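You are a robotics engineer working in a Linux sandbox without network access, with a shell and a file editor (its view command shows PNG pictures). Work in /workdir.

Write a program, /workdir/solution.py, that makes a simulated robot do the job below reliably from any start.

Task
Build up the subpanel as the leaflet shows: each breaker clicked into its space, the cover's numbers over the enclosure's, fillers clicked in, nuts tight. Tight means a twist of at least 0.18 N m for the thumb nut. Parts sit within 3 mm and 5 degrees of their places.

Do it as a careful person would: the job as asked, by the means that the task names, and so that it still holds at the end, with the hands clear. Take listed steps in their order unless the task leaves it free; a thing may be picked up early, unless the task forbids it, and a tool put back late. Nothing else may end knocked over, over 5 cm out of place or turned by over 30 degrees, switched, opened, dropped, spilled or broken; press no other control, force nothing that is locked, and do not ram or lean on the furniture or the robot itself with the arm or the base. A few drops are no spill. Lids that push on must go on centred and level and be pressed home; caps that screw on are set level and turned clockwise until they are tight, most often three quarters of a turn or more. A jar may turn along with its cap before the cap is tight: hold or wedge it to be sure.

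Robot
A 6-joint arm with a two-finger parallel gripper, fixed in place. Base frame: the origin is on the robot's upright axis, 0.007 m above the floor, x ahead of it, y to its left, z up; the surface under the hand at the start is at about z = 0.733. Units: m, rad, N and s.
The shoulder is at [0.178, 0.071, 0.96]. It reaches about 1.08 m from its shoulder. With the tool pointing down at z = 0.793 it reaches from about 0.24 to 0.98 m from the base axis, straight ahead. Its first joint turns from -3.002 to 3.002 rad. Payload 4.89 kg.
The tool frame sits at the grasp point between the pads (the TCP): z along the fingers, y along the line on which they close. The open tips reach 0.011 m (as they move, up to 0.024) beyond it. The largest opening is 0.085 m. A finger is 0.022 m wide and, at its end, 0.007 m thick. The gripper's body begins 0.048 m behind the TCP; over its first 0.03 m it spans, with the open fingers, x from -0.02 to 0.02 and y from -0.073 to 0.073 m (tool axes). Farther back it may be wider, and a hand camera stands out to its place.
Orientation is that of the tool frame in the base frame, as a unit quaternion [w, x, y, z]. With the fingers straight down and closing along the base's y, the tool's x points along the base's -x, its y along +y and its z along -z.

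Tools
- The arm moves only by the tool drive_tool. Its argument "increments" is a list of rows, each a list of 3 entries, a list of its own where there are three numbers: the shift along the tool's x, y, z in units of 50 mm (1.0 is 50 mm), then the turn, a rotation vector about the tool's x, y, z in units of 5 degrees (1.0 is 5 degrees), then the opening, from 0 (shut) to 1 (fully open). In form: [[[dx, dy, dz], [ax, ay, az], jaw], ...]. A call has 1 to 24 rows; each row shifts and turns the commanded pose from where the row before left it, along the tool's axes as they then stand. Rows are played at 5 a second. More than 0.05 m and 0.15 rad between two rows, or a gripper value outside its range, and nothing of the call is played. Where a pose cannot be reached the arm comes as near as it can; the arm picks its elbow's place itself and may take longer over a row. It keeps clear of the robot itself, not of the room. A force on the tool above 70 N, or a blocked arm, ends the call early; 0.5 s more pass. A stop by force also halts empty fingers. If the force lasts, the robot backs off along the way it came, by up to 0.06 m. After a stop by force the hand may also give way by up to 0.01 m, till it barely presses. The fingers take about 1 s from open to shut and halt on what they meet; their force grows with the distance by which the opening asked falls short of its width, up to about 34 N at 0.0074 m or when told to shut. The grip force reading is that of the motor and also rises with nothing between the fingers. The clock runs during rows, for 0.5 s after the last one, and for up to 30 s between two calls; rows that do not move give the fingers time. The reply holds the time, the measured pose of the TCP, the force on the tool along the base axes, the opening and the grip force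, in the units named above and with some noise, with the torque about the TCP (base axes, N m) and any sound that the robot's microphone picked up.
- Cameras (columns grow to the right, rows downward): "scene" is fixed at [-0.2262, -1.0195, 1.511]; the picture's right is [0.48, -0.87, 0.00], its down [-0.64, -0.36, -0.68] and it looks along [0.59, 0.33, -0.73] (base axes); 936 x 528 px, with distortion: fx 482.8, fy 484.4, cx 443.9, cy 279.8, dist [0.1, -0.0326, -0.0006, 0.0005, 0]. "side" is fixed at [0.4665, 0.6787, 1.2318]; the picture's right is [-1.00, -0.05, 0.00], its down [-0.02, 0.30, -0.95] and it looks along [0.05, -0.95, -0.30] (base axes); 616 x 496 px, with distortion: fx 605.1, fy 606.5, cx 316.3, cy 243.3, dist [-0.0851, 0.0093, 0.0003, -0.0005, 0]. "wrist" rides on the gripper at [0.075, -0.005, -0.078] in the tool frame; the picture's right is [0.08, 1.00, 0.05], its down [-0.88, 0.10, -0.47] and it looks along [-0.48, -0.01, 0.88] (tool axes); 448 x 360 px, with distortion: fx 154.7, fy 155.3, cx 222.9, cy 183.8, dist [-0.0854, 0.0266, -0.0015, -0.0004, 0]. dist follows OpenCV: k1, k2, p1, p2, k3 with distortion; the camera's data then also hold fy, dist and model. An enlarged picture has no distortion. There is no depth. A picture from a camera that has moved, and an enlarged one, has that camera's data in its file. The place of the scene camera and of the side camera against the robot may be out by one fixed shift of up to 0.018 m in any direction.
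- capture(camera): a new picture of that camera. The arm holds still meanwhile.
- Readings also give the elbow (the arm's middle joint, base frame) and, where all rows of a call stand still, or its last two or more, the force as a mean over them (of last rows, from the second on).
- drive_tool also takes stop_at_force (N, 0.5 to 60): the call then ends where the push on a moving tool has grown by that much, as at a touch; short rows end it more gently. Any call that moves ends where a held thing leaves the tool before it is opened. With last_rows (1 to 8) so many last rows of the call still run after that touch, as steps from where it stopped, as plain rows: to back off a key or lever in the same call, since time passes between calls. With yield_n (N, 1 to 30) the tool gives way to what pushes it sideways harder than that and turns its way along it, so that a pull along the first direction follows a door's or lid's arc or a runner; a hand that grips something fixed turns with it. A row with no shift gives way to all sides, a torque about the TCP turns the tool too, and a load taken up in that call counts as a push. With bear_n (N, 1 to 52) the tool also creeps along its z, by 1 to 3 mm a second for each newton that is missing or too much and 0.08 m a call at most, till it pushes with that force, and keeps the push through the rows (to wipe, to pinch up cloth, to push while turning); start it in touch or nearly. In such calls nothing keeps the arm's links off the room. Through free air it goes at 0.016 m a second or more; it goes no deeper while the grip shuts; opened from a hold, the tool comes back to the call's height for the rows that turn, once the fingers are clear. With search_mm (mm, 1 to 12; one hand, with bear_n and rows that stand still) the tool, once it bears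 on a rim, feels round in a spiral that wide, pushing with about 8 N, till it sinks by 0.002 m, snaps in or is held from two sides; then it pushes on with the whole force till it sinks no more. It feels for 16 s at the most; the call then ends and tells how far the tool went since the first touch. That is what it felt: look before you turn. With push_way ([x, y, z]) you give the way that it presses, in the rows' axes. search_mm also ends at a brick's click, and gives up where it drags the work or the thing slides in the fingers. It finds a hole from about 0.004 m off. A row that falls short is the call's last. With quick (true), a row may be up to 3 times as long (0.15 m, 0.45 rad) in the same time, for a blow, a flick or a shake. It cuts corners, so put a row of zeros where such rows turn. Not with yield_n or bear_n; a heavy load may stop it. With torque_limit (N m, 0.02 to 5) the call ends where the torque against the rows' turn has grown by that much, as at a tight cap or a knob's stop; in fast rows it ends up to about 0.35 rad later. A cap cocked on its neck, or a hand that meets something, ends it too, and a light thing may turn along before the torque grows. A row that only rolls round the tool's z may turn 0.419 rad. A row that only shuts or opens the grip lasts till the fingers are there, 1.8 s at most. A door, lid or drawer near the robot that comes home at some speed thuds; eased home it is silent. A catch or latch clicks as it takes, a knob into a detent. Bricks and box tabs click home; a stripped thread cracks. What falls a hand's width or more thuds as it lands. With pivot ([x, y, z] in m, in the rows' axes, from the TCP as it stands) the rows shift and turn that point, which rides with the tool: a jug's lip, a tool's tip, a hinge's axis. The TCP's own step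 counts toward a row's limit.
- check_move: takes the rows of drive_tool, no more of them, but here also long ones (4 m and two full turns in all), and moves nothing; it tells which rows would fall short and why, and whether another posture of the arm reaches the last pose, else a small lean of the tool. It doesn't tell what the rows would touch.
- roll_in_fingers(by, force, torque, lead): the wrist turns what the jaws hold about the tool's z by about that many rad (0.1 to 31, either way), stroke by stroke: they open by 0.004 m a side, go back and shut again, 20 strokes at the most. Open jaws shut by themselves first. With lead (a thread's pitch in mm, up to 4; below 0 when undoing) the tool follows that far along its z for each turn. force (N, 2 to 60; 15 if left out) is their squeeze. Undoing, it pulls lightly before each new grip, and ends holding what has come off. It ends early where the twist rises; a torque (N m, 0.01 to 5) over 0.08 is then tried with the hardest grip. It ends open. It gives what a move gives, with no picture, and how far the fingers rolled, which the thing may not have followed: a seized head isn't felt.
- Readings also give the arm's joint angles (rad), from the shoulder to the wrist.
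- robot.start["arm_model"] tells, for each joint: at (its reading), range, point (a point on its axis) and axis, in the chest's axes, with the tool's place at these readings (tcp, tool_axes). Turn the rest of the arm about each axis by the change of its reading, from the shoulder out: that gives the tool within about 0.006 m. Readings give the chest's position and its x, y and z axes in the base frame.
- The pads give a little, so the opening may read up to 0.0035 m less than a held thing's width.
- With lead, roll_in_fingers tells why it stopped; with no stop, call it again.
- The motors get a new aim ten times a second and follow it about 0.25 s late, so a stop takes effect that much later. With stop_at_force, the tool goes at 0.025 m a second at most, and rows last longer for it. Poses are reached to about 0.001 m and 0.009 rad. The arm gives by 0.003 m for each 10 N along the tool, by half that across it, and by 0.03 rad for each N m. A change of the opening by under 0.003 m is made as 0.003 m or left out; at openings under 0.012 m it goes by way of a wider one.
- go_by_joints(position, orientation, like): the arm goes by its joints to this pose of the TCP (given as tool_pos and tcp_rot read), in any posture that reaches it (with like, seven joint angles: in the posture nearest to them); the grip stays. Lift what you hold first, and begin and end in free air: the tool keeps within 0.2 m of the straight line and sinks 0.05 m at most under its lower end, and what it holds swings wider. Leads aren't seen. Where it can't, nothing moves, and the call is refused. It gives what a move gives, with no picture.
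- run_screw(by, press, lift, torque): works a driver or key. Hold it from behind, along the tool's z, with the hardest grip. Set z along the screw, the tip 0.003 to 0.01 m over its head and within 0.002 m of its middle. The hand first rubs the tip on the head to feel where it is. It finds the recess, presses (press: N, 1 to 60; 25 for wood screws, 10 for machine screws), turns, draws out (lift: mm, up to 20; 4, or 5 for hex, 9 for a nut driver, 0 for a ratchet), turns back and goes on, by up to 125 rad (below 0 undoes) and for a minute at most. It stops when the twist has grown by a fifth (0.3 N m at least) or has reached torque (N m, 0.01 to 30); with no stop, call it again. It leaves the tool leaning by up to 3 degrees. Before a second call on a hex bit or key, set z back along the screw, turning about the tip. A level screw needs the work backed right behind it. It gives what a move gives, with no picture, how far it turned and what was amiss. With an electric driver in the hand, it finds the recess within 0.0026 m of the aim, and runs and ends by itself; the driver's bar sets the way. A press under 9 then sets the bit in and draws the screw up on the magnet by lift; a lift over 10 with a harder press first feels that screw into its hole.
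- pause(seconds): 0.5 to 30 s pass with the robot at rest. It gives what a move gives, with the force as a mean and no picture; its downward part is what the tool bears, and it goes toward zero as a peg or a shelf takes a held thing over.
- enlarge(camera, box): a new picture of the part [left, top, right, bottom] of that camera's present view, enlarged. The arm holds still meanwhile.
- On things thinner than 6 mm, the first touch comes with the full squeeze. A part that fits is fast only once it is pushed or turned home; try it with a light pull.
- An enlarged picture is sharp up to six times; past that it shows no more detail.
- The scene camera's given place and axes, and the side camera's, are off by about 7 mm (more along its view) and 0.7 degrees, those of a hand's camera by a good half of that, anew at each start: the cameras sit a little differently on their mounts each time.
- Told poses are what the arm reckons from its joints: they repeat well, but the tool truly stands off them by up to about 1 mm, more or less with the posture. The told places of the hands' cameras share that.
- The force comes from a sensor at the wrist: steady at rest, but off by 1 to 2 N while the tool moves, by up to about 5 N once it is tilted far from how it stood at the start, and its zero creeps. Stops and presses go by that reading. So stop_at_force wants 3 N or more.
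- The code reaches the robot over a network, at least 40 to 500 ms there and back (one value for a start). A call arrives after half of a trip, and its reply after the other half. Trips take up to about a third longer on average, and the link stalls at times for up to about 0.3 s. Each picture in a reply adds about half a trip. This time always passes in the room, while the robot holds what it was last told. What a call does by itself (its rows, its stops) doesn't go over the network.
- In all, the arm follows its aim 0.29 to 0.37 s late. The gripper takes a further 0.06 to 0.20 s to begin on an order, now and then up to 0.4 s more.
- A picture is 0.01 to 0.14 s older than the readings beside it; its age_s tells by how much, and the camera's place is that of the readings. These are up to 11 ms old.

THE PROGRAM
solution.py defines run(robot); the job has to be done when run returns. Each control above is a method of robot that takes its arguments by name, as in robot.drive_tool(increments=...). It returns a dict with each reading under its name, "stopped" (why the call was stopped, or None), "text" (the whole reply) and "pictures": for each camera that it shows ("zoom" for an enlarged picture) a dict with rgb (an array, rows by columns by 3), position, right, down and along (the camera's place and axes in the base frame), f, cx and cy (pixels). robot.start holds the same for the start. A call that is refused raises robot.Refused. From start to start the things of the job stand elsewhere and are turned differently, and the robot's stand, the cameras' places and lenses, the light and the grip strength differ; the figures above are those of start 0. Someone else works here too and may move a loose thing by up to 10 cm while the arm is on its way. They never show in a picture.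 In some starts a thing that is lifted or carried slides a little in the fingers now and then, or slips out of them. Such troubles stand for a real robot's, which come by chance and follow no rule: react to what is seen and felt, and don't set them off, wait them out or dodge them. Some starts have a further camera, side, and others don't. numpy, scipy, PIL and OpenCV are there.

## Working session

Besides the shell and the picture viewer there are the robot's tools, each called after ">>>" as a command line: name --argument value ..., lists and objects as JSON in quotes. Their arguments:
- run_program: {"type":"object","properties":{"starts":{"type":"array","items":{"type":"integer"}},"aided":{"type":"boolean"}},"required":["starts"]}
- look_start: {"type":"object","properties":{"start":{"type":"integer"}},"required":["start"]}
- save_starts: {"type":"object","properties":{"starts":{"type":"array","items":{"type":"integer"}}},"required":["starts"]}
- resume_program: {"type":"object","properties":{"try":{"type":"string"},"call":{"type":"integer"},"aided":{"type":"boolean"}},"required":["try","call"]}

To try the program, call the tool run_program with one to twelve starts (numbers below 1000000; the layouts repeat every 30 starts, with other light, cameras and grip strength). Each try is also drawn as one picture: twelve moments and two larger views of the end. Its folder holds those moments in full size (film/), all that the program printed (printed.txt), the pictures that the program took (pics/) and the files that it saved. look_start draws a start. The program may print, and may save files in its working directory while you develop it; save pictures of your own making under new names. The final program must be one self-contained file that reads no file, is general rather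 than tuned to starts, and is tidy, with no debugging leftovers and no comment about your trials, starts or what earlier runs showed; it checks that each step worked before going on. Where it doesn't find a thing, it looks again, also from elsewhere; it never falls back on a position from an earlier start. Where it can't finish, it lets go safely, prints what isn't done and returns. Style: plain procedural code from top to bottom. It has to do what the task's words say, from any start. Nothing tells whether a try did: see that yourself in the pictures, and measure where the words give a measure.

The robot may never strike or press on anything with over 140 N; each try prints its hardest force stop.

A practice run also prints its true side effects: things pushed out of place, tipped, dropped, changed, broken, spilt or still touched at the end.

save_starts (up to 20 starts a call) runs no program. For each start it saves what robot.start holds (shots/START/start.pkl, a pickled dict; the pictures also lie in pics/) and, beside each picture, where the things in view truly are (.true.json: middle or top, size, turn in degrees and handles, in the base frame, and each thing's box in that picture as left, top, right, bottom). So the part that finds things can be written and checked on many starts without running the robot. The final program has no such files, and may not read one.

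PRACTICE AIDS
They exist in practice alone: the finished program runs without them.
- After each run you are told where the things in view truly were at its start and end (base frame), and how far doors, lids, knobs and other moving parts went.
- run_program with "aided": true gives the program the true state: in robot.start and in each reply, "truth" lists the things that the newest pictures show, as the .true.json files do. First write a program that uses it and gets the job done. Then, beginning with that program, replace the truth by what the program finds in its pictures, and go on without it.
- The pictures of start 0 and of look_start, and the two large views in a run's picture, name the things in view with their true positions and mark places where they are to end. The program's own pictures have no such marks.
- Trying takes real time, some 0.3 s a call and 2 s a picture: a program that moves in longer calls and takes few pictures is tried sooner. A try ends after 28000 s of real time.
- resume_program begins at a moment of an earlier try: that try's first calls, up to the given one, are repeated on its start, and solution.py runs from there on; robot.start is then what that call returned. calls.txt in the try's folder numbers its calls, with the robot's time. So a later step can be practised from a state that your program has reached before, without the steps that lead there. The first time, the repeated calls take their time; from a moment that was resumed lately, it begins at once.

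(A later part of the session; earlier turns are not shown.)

```bash
cd /workdir && cat src/25_colour.py src/30_edges.py src/35_search.py
```

```text
# ---------------------------------------------------------------- telling colours apart

TINTS = ["wood", "grey", "pale", "dark", "print", "red", "blue", "yellow", "green"]
HUES = {"red": 36, "yellow": 89, "green": 168, "blue": -112}


def tint_of(colours):
    """Brightness and two colour differences, all as logarithms, so that shade hardly changes the last two."""
    red, green, blue = np.moveaxis(np.log(colours + 0.03), -1, 0)
    return np.stack([np.maximum(red, np.maximum(green, blue)), red - green, (red + green - 2 * blue) / 3 ** 0.5], -1)


def ramp(values, zero, one):
    return np.clip((values - zero) / (one - zero), 0, 1)


def sort_tints(view, wood, grey):
    """Give a view maps, from 0 to 1, of how much each pixel looks like each of the tints."""
    light, first, second = np.moveaxis(tint_of(view["colours"]) - [wood[0], *grey[1:]], -1, 0)
    warm = wood[1:] - grey[1:]
    strength, hue = np.hypot(first, second), np.arctan2(second, first)
    vivid = ramp(strength - norm(warm) * np.interp(light, (-1.2, -0.3, 0.1, 0.45, 0.6), (2.2, 1.75, 1.45, 0.9, 0.4)), 0, 0.15)
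    plain = ramp(np.hypot(first - 0.1 * warm[0], second - 0.1 * warm[1]) / norm(warm)
                 / np.interp(light, (-0.8, 0, 0.4), (1.4, 1, 0.75)), 0.65, 0.35)
    maps = {name: ramp(abs(wrap(hue - HUES[name] * DEG)), wide * DEG, 0.6 * wide * DEG) * strong * ramp(light, -1.9, -1.4)
            for name, wide, strong in (("red", 28, vivid), ("yellow", 28, vivid),
                                       ("green", 50, ramp(strength, 0.18, 0.28)), ("blue", 45, ramp(strength, 0.2, 0.32)))}
    maps["wood"] = ramp(abs(wrap(hue - heading(warm))), 45 * DEG, 25 * DEG) * (1 - plain) * (1 - vivid) * ramp(light, -1.9, -1.4)
    maps["dark"] = np.maximum(plain * ramp(light, 0.3, -0.3), ramp(light, -1.4, -1.9))
    maps["grey"] = np.maximum(plain, maps["dark"])
    maps["pale"] = plain * ramp(light, -0.5, 0)
    maps["print"] = (ramp(cv2.blur(abs(light - cv2.blur(light, (7, 7))), (7, 7)), 0.02, 0.06)
                     * ramp(cv2.blur(maps["pale"], (15, 15)), 0.1, 0.4))
    view["tints"] = np.stack([maps[name] for name in TINTS]).astype(np.float32)


# ---------------------------------------------------------------- fitting outlines to pictures

def project(view, points):
    seen = (points - view["pose"][:3, 3]) @ view["pose"][:3, :3]
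    return view["f"] * seen[..., :2] / np.maximum(seen[..., 2:], 1e-4) + view["centre"]


def on_level(view, pixels, height):
    """Where the rays through these pixels meet a level plane."""
    flat = (np.asarray(pixels, float) - view["centre"]) / view["f"]
    rays = np.concatenate([flat, np.ones_like(flat[..., :1])], -1) @ view["pose"][:3, :3].T
    eye = view["pose"][:3, 3]
    return eye + rays * (height - eye[2]) / np.minimum(rays[..., 2:], -1e-3)


def sample(image, pixels):
    """Image values at a two-dimensional array of pixel places."""
    return cv2.remap(image, np.clip(pixels, -9, 9999).astype(np.float32), None, cv2.INTER_LINEAR,
                     borderMode=cv2.BORDER_REPLICATE)


def behind(points, eye, boxes):
    """Which points have one of the boxes between themselves and the eye."""
    way = eye - points
    way[abs(way) < 1e-9] = 1e-9
    found = np.zeros(len(points), bool)
    for low, high in boxes:
        first, second = (low - points) / way, (high - points) / way
        enter, leave = np.minimum(first, second).max(1), np.maximum(first, second).min(1)
        found |= (enter < leave) & (leave > 0) & (enter < 1)
    return found


def in_sight(view, points, border=4):
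    """Which points are in the picture and not behind the hand or another known thing."""
    pixels = project(view, points)
    found = ((pixels > border) & (pixels < np.array(view["tone"].shape[1::-1]) - 1 - border)).all(1)
    for pose, boxes in view["screens"]:
        back = inv(pose)
        found[found] = ~behind(apply(back, points[found]), apply(back, view["pose"][:3, 3]), boxes)
    return found


def outline(shape, eye, spacing):
    """Points on a shape's edges as an eye sees them, with the ways along and out, and whether each is a fold."""
    boxes, pieces = shape["boxes"][:shape.get("drawn")], []
    for solid, along, first, second in itertools.product(boxes, range(3), (0, 1), (0, 1)):
        across = [(along + 1) % 3, (along + 2) % 3]
        start = solid[0].copy()
        start[across] = solid[[first, second], across]
        faces = np.eye(3)[across] * [[SIDES[first]], [SIDES[second]]]
        facing = faces @ (eye - start) > 0
        fold = facing.all() and faces[:, 2].max() > 0 and shape.get("folds", False)
        length = solid[1, along] - solid[0, along]
        count = int(length / spacing)
        if count < 1 or not (fold or facing.sum() == 1):
            continue
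        own, other = faces[np.argsort(-faces[:, 2] if fold else ~facing)]
        points = start + np.outer((np.arange(count) + 0.5) / count * length, np.eye(3)[along])
        if shape.get("seamless"):
            for way in (other - own, own - other):
                beyond = points[:, None] + 0.2 * MM * way
                points = points[~((beyond > boxes[:, 0]) & (beyond < boxes[:, 1])).all(2).any(1)]
        pieces.append(np.hstack([points, np.tile(np.r_[np.eye(3)[along], other, own, fold], (len(points), 1))]))
    for x, y, low, high, radius in shape.get("drums", ()):
        angles = np.linspace(0, 2 * np.pi, max(12, int(2 * np.pi * abs(radius) / spacing)), endpoint=False)
        out = np.c_[np.cos(angles), np.sin(angles), 0 * angles]
        points = [x, y, 0] + radius * out
        points[:, 2] = np.where((((eye - points) * out).sum(1) > 0) == (eye[2] > low), low, high)
        pieces.append(np.c_[points, np.cross(Z, out), out, 0 * out + Z, 0 * angles])
    found = np.vstack(pieces)
    found = found[~behind(found[:, :3] + 0.3 * MM * (found[:, 6:9] + found[:, 9:12]), eye, boxes)]
    return found[:, :3], found[:, 3:6], found[:, 6:9], found[:, 12] > 0


def match_edges(view, shape, pose, reach):
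    """For points along the expected outline, the likeliest edge within reach (m) across it."""
    eye = apply(inv(pose), view["pose"][:3, 3])
    pixel = max(norm(eye), 0.08) / view["f"]
    found = outline(shape, eye, max(4 * pixel, 1 * MM))
    seen = in_sight(view, apply(pose, found[0]))
    points, ways, outs, folds = (values[seen] for values in found)
    if not len(points):
        return dict(points=points, normals=np.zeros((0, 2)), places=np.zeros(0), weights=np.zeros(0), slack=np.zeros(0))
    pixels, ahead, beside = (project(view, apply(pose, points + 0.1 * MM * way)) for way in (0, ways, outs))
    along = (ahead - pixels) / (norm(ahead - pixels, axis=1, keepdims=True) + 1e-12)
    normals = along[:, ::-1] * [1, -1]
    normals[((beside - pixels) * normals).sum(1) < 0] *= -1
    span = np.ceil(2 * max(reach / pixel, 2.0))
    steps = np.arange(-span - 3, span + 4) / 2
    lines = pixels[:, None] + steps[:, None] * normals[:, None]
    tone, wood = (sum(sample(image, lines + side * along[:, None]) for side in (-2, -1, 0, 1, 2)) / 5
                  for image in (view["tone"], view["tints"][0]))
    change = tone[:, 4:] - tone[:, :-4]
    slope = norm(change, axis=2)
    inner, steps = slope[:, 1:-1], steps[3:-3]
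    fitting = np.where(folds[:, None], change.sum(2) < 0, 0.25 + np.maximum(wood[:, 4:] - wood[:, :-4], 0))[:, 1:-1]
    merit = (inner >= slope[:, :-2]) * (inner > slope[:, 2:]) * fitting * np.sqrt(np.maximum(inner - 0.015, 0))
    best = (merit * (1 - 0.5 * (steps / steps[-1]) ** 2)).argmax(1)
    rows = np.arange(len(best))
    before, top, after = (slope[rows, best + k] for k in range(3))
    fine = np.clip(0.25 * (before - after) / np.minimum(before - 2 * top + after, -1e-6), -0.5, 0.5)
    return dict(points=points, normals=normals, places=(pixels * normals).sum(1) + steps[best] + fine,
                weights=ramp(top, 0.02, 0.1) * (merit[rows, best] > 0), slack=np.full(len(best), max(0.4 * reach / pixel, 0.5)))


def fit_edges(arrange, spreads, reaches):
    """Adjust some numbers until outlines lie on the pictures' edges.

    arrange(numbers) gives a list of (view, shape, pose); spreads say how far from zero each number is
    likely to be. Returns the numbers and the share of the visible outline that lies on an edge.
    """
    spreads = np.array(spreads, float)
    numbers = np.zeros(len(spreads))

    def misses(trial):
        return np.concatenate([(project(view, apply(pose, m["points"])) * m["normals"]).sum(1) - m["places"]
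                               for (view, _, pose), m in zip(arrange(trial * spreads), matches)])

    for reach in reaches:
        matches = [match_edges(*item, reach * MM) for item in arrange(numbers * spreads)]
        weights, slack = (np.concatenate([m[key] for m in matches]) for key in ("weights", "slack"))
        if weights.sum() < 6:
            return numbers * spreads, 0.0
        miss = misses(numbers)
        slopes = np.array([misses(numbers + 1e-3 * unit) - miss for unit in np.eye(len(numbers))]).T / 1e-3
        step = np.zeros(len(numbers))
        for _ in range(8):
            trust = weights * (slack / (slack ** 2 + (miss + slopes @ step) ** 2)) ** 2
            step = -np.linalg.solve(slopes.T * trust @ slopes + np.eye(len(numbers)), slopes.T @ (trust * miss) + numbers)
        numbers = numbers + step
    return numbers * spreads, float(np.mean((abs(misses(numbers)) < 1.5) & (weights > 0.15)))


# ---------------------------------------------------------------- searching for a pose by colours

def make_marks(unit):
    """For each kind of thing, groups of points on and around it, each with the tint that it has or lacks."""
    def flat(x, y, z):
        return box(x, y, (z, z))

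    def ring(x, y, z, width):
        return ([flat((s * x, s * (x + width)), y, z) for s in SIDES] + [flat(x, (s * y, s * (y + width)), z) for s in SIDES])

    groups = {colour: [(colour, [box(half_width(colour), 20, (SHOULDER, HEAD))]),
                       ("dark", [box(half_width(colour), 36, (0, SHOULDER))]),
                       ("not " + colour, [box(half_width(colour), 34, (0, SHOULDER - 3))])] for colour in POLES}
    groups["enclosure"] = [("grey", [flat(178, 78, RIM)]), ("dark", [flat(145, (25 * s, 70 * s), RIM) for s in SIDES]),
                           *[("pale", [flat((158 * s, 178 * s), 76, RIM)]) for s in SIDES],
                           ("not grey", ring(184, 84, RIM, 25))]
    groups["cover"] = [("pale", ring(156, 24, SHEET, 22) + [flat((34 * s, 178 * s), (46 * t, 78 * t), SHEET)
                                                             for s in SIDES for t in SIDES]),
                       ("not pale", [flat(150, 19, SHEET)]), ("not pale", ring(183, 83, SHEET, 20)),
                       ("dark", [box(28, (54 * s, 58 * s), (SHEET, 23)) for s in SIDES]),
                       ("print", [flat((-128, -62), (42, 62), SHEET)])]
    groups["leaflet"] = [*[("pale", [flat((100 * s, 208 * s), (2, 130), 0)]) for s in SIDES], ("grey", [flat(208, (2, 295), 0)]),
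                         *[("not pale", [flat((214 * s, 240 * s), (-20, 90), 0)]) for s in SIDES],
                         ("wood", [flat(205, (-30, -4), 0)]),
                         ("print", [flat((x - 45, x + 45), (34, 54), 0) for x in (-134, 0, PLAN[0])])]
    groups["filler"] = [("pale", [box(11.5, 23, (4, 7)), box(7, 3, (7, 19))]), ("not pale", ring(16, 27, 5, 8))]
    groups["nut"] = [("brass", [box(8.3, 8.3, (5, 14))] + ring(7, 7, 14, 3)), ("not brass", ring(15, 15, 10, 5))]
    dice, marks = np.random.default_rng(0), {}
    for kind, listed in groups.items():
        rows = []
        for index, (tint, boxes) in enumerate(listed):
            faces = [(b, axis, side) for b in boxes for axis in range(3) for side in (0, 1) if side or b[0, 2] < b[1, 2]]
            areas = np.array([np.delete(b[1] - b[0], axis).prod() for b, axis, _ in faces])
            for k in np.searchsorted(areas.cumsum() / areas.sum(), (np.arange(64) + 0.5) / 64):
                b, axis, side = faces[k]
                point = dice.uniform(*b)
                point[axis] = b[side, axis]
                rows.append([*point * unit, *np.eye(3)[axis] * SIDES[side], TINTS.index(tint.split()[-1]), "not" in tint, index])
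        marks[kind] = np.array(rows, np.float32)
    return marks


def likeness(views, marks, poses):
    """For each pose, how well all groups of marks match the pictures, from 0 to 1."""
    tints, lacking, member = marks[:, 6].astype(int), marks[:, 7], np.eye(int(marks[-1, 8]) + 1)[marks[:, 8].astype(int)]
    hits, seen = 0.0, 0.0
    for view in views:
        relative = (inv(view["pose"]) @ poses).astype(np.float32)
        x, y, z = (relative[:, k, :3] @ marks[:, :3].T + relative[:, k, 3:] for k in range(3))
        nx, ny, nz = (relative[:, k, :3] @ marks[:, 3:6].T for k in range(3))
        height, width = view["clear"].shape
        columns, rows = (np.clip(view["f"] * value / np.maximum(z, 1e-3) + (middle + 0.5), 0, size - 1).astype(np.int32)
                         for value, middle, size in zip((x, y), view["centre"].tolist(), (width, height)))
        weights = np.maximum(-(x * nx + y * ny + z * nz), 0) / np.sqrt(x * x + y * y + z * z) * view["clear"][rows, columns]
        hits = hits + (abs(view["tints"][tints, rows, columns] - lacking) * weights) @ member
        seen = seen + weights @ member
    doubt = 0.04 * member.sum(0)
    return np.exp(np.log((hits + 0.2 * doubt) / (seen + doubt)).mean(1))


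def search(views, marks, poses, spreads, pivot=0 * Z, rounds=6):
    """The best pose near the best of these, and its likeness; spreads are of the place, the turn and the size."""
    dice, count = np.random.default_rng(0), 400
    if len(poses) > count:
        rough = [likeness(views, marks[::4], chunk) for chunk in np.array_split(poses, len(poses) // 2000 + 1)]
        poses = poses[np.argsort(-np.concatenate(rough))[:count]]
    for k in range(rounds + 1):
        scores = likeness(views, marks, poses)
        best = poses[np.argsort(-scores)[:max(40 >> k, 4)]]
        steps = dice.normal(size=(count, 7)) * spreads * 0.7 ** k
        poses = best[np.arange(count) % len(best)]
        middles = poses[:, :3, :3] @ pivot + poses[:, :3, 3] + steps[:, :3]
        poses[:, :3, :3] = Rotation.from_rotvec(steps[:, 3:6]).as_matrix() @ poses[:, :3, :3] * (1 + steps[:, 6:, None])
        poses[:, :3, 3] = middles - poses[:, :3, :3] @ pivot
        poses = np.concatenate([best, poses])
    return best[0], scores.max()


def spread_out(places, headings, stances=(np.eye(4),)):
    """All poses at these places with these headings and stances."""
    turned = np.array([turn(angle * Z) @ stance for angle in headings for stance in stances])
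    poses = np.tile(turned, (len(places), 1, 1))
    poses[:, :3, 3] += np.repeat(places, len(turned), axis=0)
    return poses


def grid(middle, radius, step):
    """Level places round a middle, the nearest first."""
    line = np.arange(-(radius // step), radius // step + 1) * step
    offsets = np.array(sorted(itertools.product(line, line, [0]), key=norm))
    return middle + offsets[norm(offsets, axis=1) <= radius]
```

```bash
cd /workdir && cat src/40_move.py src/45_cam.py src/90_run.py dev/common.py dev/collect.py v/core.py v/cal1.py v/big1.py
```

```text
# ---------------------------------------------------------------- moving

def take_reading(cell, reply):
    w, x, y, z = reply["tcp_rot"]
    cell["tool"] = make_pose(Rotation.from_quat([x, y, z, w]).as_matrix(), reply["tool_pos"])
    cell["reading"] = reply
    return reply


def drive(cell, poses, step=0.045, swing=0.14, **options):
    """Drive the commanded pose through these poses in straight lines, and return the last reply."""
    rows, before = [], cell["aim"]
    for pose in poses:
        way, twist = pose[:3, 3] - before[:3, 3], turn_between(before, pose)
        count = int(max(1, np.ceil(norm(way) / step), np.ceil(norm(twist) / swing)))
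        for k in range(count):
            axes = (before @ turn(twist * k / count))[:3, :3]
            rows.append([(way @ axes / count / 0.05).tolist(), (twist / count / (5 * DEG)).tolist(), cell["gap"] / OPEN])
        before = pose
    for first in range(0, len(rows), 24):
        reply = take_reading(cell, cell["robot"].drive_tool(increments=rows[first:first + 24], **options))
        if reply["stopped"]:
            break
    cell["aim"] = cell["tool"] if reply["stopped"] or "bear_n" in options else before
    return reply


def set_gap(cell, gap):
    cell["gap"] = float(np.clip(gap, 0, OPEN))
    return drive(cell, [cell["aim"]])


def swing_path(arm, first, last):
    """Tool poses on the way from one to another, all in reach and within the wrist's range."""
    begin, end = posture_of(arm, first), posture_of(arm, last)
    shares = np.linspace(0, 1, 9)
    rough = [tool_at(arm, begin + share * (end - begin)) for share in shares]
    count = max(max(norm(b[:3, 3] - a[:3, 3]) / 0.041, norm(turn_between(a, b)) / 0.135) for a, b in zip(rough, rough[1:]))
    path = []
    for share in np.linspace(0, 1, int(8 * count) + 2)[1:]:
        posture = begin + share * (end - begin)
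        posture[2] += (1 - share) * first[2, 3] + share * last[2, 3] - tool_at(arm, posture)[2, 3]
        posture[1] = min(posture[1], np.sqrt(arm["reach"] ** 2 - posture[2] ** 2))
        path.append(tool_at(arm, posture))
    return path


def settle(cell, pose):
    """Go straight to a pose in free air, and correct what the readings show to be left."""
    reply = drive(cell, [pose])
    for _ in range(2):
        miss = pose[:3, 3] - cell["tool"][:3, 3]
        if reply["stopped"] or abs(miss).max() < 0.65 * MM:
            break
        cell["aim"] = shift(-miss * (abs(miss) > 0.55 * MM)) @ pose
        reply = drive(cell, [pose])
    return reply


# ---------------------------------------------------------------- taking pictures

def camera_pose(picture):
    axes = np.c_[picture["right"], picture["down"], picture["along"]]
    return make_pose(Rotation.from_matrix(axes).as_matrix(), picture["position"])


def look(cell, points):
    """A wrist picture, enlarged to the part of the view in which these points lie."""
    lens = cell["robot"].start["pictures"]["wrist"]
    size = np.array(lens["rgb"].shape[1::-1])
    seen = apply(inv(cell["tool"] @ cell["mount"]), points)
    flat = np.clip(seen[:, :2] / np.maximum(seen[:, 2:], 1e-3), -1.6, 1.6)
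    square = np.minimum((flat ** 2).sum(1, keepdims=True), 2)
    k1, k2 = lens.get("dist", (0, 0))[:2]
    pixels = np.clip(lens["f"] * flat * (1 + k1 * square + k2 * square ** 2) + [lens["cx"], lens["cy"]], 0, size)
    half = size / 2 * np.clip((np.ptp(pixels, axis=0) / size).max(), 1 / 6, 1)
    middle = np.clip((pixels.min(0) + pixels.max(0)) / 2, half, size - half)
    area = np.r_[middle - half, middle + half].round().astype(int).tolist()
    picture = cell["robot"].enlarge(camera="wrist", box=area)["pictures"]["zoom"]
    return make_view(cell, picture)


def make_view(cell, picture):
    told = camera_pose(picture)
    colours = cv2.GaussianBlur(picture["rgb"].astype(np.float32) / 255, (0, 0), 0.7)
    view = dict(told=told, pose=told @ cell["correction"], tool=cell["tool"], colours=colours, tone=colours ** 0.7,
                f=float(picture["f"]), centre=np.array([picture["cx"], picture["cy"]]) - 0.5, screens=[],
                clear=np.pad(np.ones(np.array(colours.shape[:2]) - 2, np.uint8), 1))
    if "wood" in cell:
        sort_tints(view, cell["wood"], cell["grey"])
    return screened(view, [(cell["tool"], hand_boxes(cell["reading"]["finger_gap"]))])


def screened(view, solids):
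    """The view without what these solids, each a pose and its boxes, take up in it."""
    clear = view["clear"].copy()
    for pose, boxes in solids:
        for solid in boxes:
            points = apply(pose, corners([solid]))
            if apply(inv(view["pose"]), points)[:, 2].min() > 5 * MM:
                cv2.fillConvexPoly(clear, cv2.convexHull(project(view, points).round().astype(np.int32)), 0)
    return {**view, "clear": clear, "screens": view["screens"] + solids}


# ---------------------------------------------------------------- the job

def set_up(robot):
    """All that the program knows, in one dictionary."""
    cell = dict(robot=robot, arm=measure_arm(robot.start), correction=np.eye(4), gap=OPEN, things=[], held=None)
    take_reading(cell, robot.start)
    cell["aim"] = cell["tool"]
    cell["mount"] = inv(cell["tool"]) @ camera_pose(robot.start["pictures"]["wrist"])
    return cell


import pickle
np.set_printoptions(precision=2,suppress=True,linewidth=200)
def tr(robot,name,truth=None): return [t for t in (truth or robot.start['truth']) if name in t['name']]
def tpose(t): return shift([*t['centre'][:2],t['foot_top_z'][0]])@turn(t['yaw']*DEG*Z)
def go(cell,p):
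    r=drive(cell,swing_path(cell['arm'],cell['aim'],p)+[p])
    if r['stopped']:print('go',r['stopped'])
    return settle(cell,p)
def extra(r):
    return {k:(v[:45] if k=='stopped' else v) for k,v in r.items() if k not in('text','time_s','tool_pos','tcp_rot','contact_force','ft_torque','finger_gap','grip_force','joint angles','elbow','chest position','chest axes','pictures','truth','mean force','stops so far') and 'joints allow' not in k and 'stopped in' not in k and v is not None}
def say(cell,tag,ref=np.eye(4)):
    r=cell['reading'];print(tag,round(r['time_s'],1),apply(inv(ref),r['tool_pos'])*1000,'F',np.array(r['contact_force'])@ref[:3,:3],'T',np.array(r['ft_torque'])@ref[:3,:3],'gap',round(r['finger_gap']*1000,1),extra(r))
def flipbest(cell,p):
    return max((p,p@turn(np.pi*Z)),key=lambda q:-abs(posture_of(cell['arm'],q)[5]))
def snap(cell,cam,pt,half=40):
    pic=cell['robot'].start['pictures'][cam];P=camera_pose(pic);s=apply(inv(P),pt);f=s[:2]/s[2];q=f@f
    u=pic['f']*f*(1+pic['dist'][0]*q+pic['dist'][1]*q*q)+[pic['cx'],pic['cy']];sz=np.array(pic['rgb'].shape[1::-1]);h=sz/sz[1]*half
    u=np.clip(u,h,sz-h)
    return cell['robot'].enlarge(camera=cam,box=np.r_[u-h,u+h].round().astype(int).tolist())
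import builtins
def print(*a):
    with open('log.txt','a') as f: builtins.print(*a,file=f)

import pickle
LOG=[]
_mv=make_view
def make_view(cell,picture):
    LOG.append(dict(picture=picture,tool=cell['tool'],gap=cell['reading']['finger_gap'],tag=cell.get('tag')))
    return _mv(cell,picture)
def run(robot):
    cell=set_up(robot);arm=cell['arm']
    def go(p):
        r=drive(cell,swing_path(arm,cell['aim'],p)+[p])
        if r['stopped']:print(r['stopped'])
    def pull(p):
        while spare_reach(arm,p)<0.005: p=shift(-0.01*level(heading(p[:3,3]-arm['base'])))@p
        return p
    sc=robot.start['pictures']['scene'];aim=sc['position']+sc['along']*(.74-sc['position'][2])/sc['along'][2]
    az=heading(aim-arm['base'])
    e=[t for t in robot.start['truth'] if 'encl' in t['name']][0];E=np.array(e['centre'])
    base=arm['base']*[1,1,0]
    def station(az,r):
        c=base+r*level(az)
        p=pull(hand_pose(c+1.1*Z+.05*level(az+np.pi/2),az+np.pi/2,-15*DEG));go(p)
        look(cell,apply(shift(c+.74*Z)@turn(az*Z),corners([box(.4,.3,0)])))
    az=heading(E-arm['base']);r=norm((E-base)[:2])
    cell['tag']='cal'
    for off,h,f,lean in ((0.15,.15,90,-30),(-.08,.15,90,-30),(-.1,.17,90,15),(0,.16,0,0),(0,.2,0,-25),(.1,.17,-90,15),(.08,.15,-90,-30),(-.15,.15,-90,-30)):
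        go(pull(hand_pose(E+h*Z+off*level(az+np.pi/2),az+f*DEG,lean*DEG)))
        look(cell,apply(shift(E)@turn(e['yaw']*DEG*Z),corners([box(.2,.1,(.02,.03))])))
    cell['tag']='survey'
    for d in (-26,-10,6,22,38,50): station(az+d*DEG,.78)
    pickle.dump(dict(log=LOG,start=dict(robot.start)),open('views.pkl','wb'))
import glob
exec(''.join(open(f).read() for f in sorted(glob.glob('/workdir/src/[0-9]*.py'))))
import pickle
from util import mont,bgr
def mk(v):
    rgb=v['rgb']
    return dict(rgb=rgb,tone=cv2.GaussianBlur((rgb.astype(np.float32)/255)**.7,(0,0),.7),pose=make_pose(np.c_[v['right'],v['down'],v['along']],v['position']),f=v['f'],centre=np.array([v['cx'],v['cy']])-.5,screens=[])
def draw(view,items,sc=2,g=.6,im=None,col=(0,255,0)):
    if im is None: im=cv2.resize(bgr(view,g),None,fx=sc,fy=sc,interpolation=cv2.INTER_CUBIC)
    for shape,pose in items:
        eye=apply(inv(pose),view['pose'][:3,3])
        P=outline(shape,eye,max(norm(eye),.08)/view['f']*4)[0];P=apply(pose,P);P=P[in_sight(view,P)]
        for u in project(view,P): cv2.circle(im,tuple((((u+.5)*sc-.5)*16).astype(int)),12,col,-1,cv2.LINE_AA,4)
    return im
np.set_printoptions(precision=2,suppress=True,linewidth=200)
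class R: pass
def tr(st,name): return [t for t in st if name in t['name']]
def tpose(t): return shift([*t['centre'][:2],t['foot_top_z'][0]])@turn(t['yaw']*DEG*Z)
def load(path):
    import truth,re
    d=pickle.load(open(path+'/views.pkl','rb'));r=R();r.start=d['start'];cell=set_up(r);views=[]
    for l in d['log']:
        cell['reading']={'finger_gap':l['gap']};v=make_view(cell,l['picture']);v['rgb']=l['picture']['rgb'];v['tag']=l['tag'];v['tool']=l['tool'];views.append(v)
    return cell,views,truth.things(int(re.findall(r'start(\d+)',path)[0])%30)
RUNS=sorted(glob.glob('/workdir/runs/00[78]_*'))
PAL=np.array([[60,90,130],[0,0,0],[255,255,255],[90,90,90],[0,0,0],[0,0,255],[255,80,0],[0,255,255],[0,255,0]])
def tintim(v): return np.clip(np.tensordot(v['tints'],PAL,(0,0)),0,255).astype(np.uint8)
def true_refs(views,T):
    S=[v for v in views if v['tag']=='survey'];E=tpose(tr(T,'encl')[0]);z=E[2,3];u=tr(T,'encl')[0]['size'][0]/360
    def feat(P): return tint_of(np.vstack([sample(v['colours'],project(v,P)[None])[0][in_sight(v,P)] for v in S]))
    g=np.random.default_rng(0)
    C=np.array([t['centre'] for t in T]);P=C[g.integers(len(C),size=3000)]+g.normal(0,.06,(3000,3));P[:,2]=z
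    return np.median(feat(P),0),np.median(feat(apply(E,np.array([[s*168,y,62] for s in SIDES for y in range(-40,40,5)])*u)),0)
def calibrated(p):
    r=pickle.load(open('/workdir/v/cal1.pkl','rb'))[p];cell,views,T=load(p);n=r['n']
    cell['correction']=nudge(n[:6]);cell['mount']=cell['mount']@cell['correction'];cell['unit']=norm(r['E'][:3,0])*MM;cell['table']=r['E'][2,3]
    cell['wood'],cell['grey']=true_refs(views,T)
    for v in views: v['pose']=v['told']@cell['correction'];sort_tints(v,cell['wood'],cell['grey'])
    for k in 'EC': cell[k]=shift(r[k][:3,3])@turn(heading(r[k][:3,0])*Z)
    cell['shapes']=make_shapes(cell['unit']);cell['marks']=make_marks(cell['unit'])
    return cell,views,T
from scipy.optimize import least_squares
from core import *
import time
marks=make_marks(MM);shapes=make_shapes(MM);res={}
for p in RUNS:
    cell,views,T=load(p);S=[v for v in views if v['tag']=='survey'];w,g=true_refs(views,T)
    for v in views: sort_tints(v,w,g)
    E0,C0=[search(S,marks[k],tpose(tr(T,k)[0])[None],[.015,.015,.003,0,0,.08,.03],rounds=8)[0] for k in('enclosure','cover')]
    size=norm(E0[:3,0]);E0=shift(E0[:3,3])@turn(heading(E0[:3,0])*Z);C0=shift([*C0[:2,3],E0[2,3]])@turn(heading(C0[:3,0])*Z)
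    def parts(n):
        k=np.diag([size+n[10]]*3+[1])
        return shift(n[6:9])@E0@turn(n[9]*Z)@k,shift([n[11],n[12],n[8]])@C0@turn(n[13]*Z)@k
    def arrange(n):
        E,C=parts(n);out=[]
        for i,v in enumerate(views):
            v={**v,'pose':shift(n[14+3*i:17+3*i])@v['told']@nudge(n[:6])}
            out.append((v,shapes['enclosure'],E))
            if v['tag']=='survey': out.append((v,shapes['cover'],C))
        return out
    t0=time.time()
    n,s=fit_edges(arrange,[.004]*3+[.008]*3+[.01]*3+[.03,.02,.01,.01,.03]+[.0004]*3*len(views),[16,16,12,12,9,9,6,6,4,4,3,3,2,2,1.2,.8])
    E,C=parts(n);t=tr(T,'encl')[0];c=tr(T,'cover')[0]
    print(p[-7:],'%.2f'%s,n[:3]*1e3,n[3:6]/DEG,'E',(E[:3,3]-tpose(t)[:3,3])*1e3,'%.1f %.1f'%(wrap(heading(E[:3,0])-t['yaw']*DEG)/DEG,norm(E[:3,0])*360-t['size'][0]*1e3),'C',(C[:2,3]-tpose(c)[:2,3])*1e3,'nuis',n[14:].reshape(-1,3).std(0)*1e3,'%.0fs'%(time.time()-t0))
    if p.endswith('t13'): mont([draw(v,[(sh,P)],1) for v,sh,P in arrange(n) if sh is shapes['enclosure']][:12],4,sc=1)
    res[p]=dict(n=n,E=E,C=C)
pickle.dump(res,open('cal1.pkl','wb'))
from core import *
import time
ims=[];marks=make_marks(MM);shapes=make_shapes(MM)
for p in RUNS:
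    cell,views,T=load(p);S=[v for v in views if v['tag']=='survey'];w,g=true_refs(views,T)
    for v in S: sort_tints(v,w,w+[0,-.12,-.31])
    sc=cell['robot'].start['pictures']['scene'];aim=sc['position']+sc['along']*(.74-sc['position'][2])/sc['along'][2]
    az=heading(aim-cell['arm']['base']);mid=cell['arm']['base']*[1,1,0]+.8*level(az)+.74*Z
    items=[];out=[]
    for kind,n,st in(('enclosure',180,np.eye(4)),("cover",360,np.eye(4)),('leaflet',0,turn(60*DEG*X))):
        t0=time.time()
        heads=np.arange(0,n,12)*DEG if n else az+np.arange(-150,-30,10)*DEG
        P,s=search(S,marks[kind],spread_out(grid(mid,.6,.03),heads,[st]),[.015,.015,.003,0,0,.08,.03],rounds=8)
        k=norm(P[:3,0]);items.append((shapes[kind],P))
        if n:
            t=tr(T,kind)[0];out.append('%s %.2f %s %.1f %.3f'%(kind[0],s,(P[:3,3]-tpose(t)[:3,3])*1e3,wrap(360/n*(heading(P[:3,0])-t["yaw"]*DEG))*n/360/DEG,k/t['size'][0]*.36))
        else: out.append('l %.2f %.3f %.1fs'%(s,k,time.time()-t0))
    print(p[-7:],*out)
    ims+=[draw(S[k],items,1) for k in(1,2)]
mont(ims,6,sc=.6)
```

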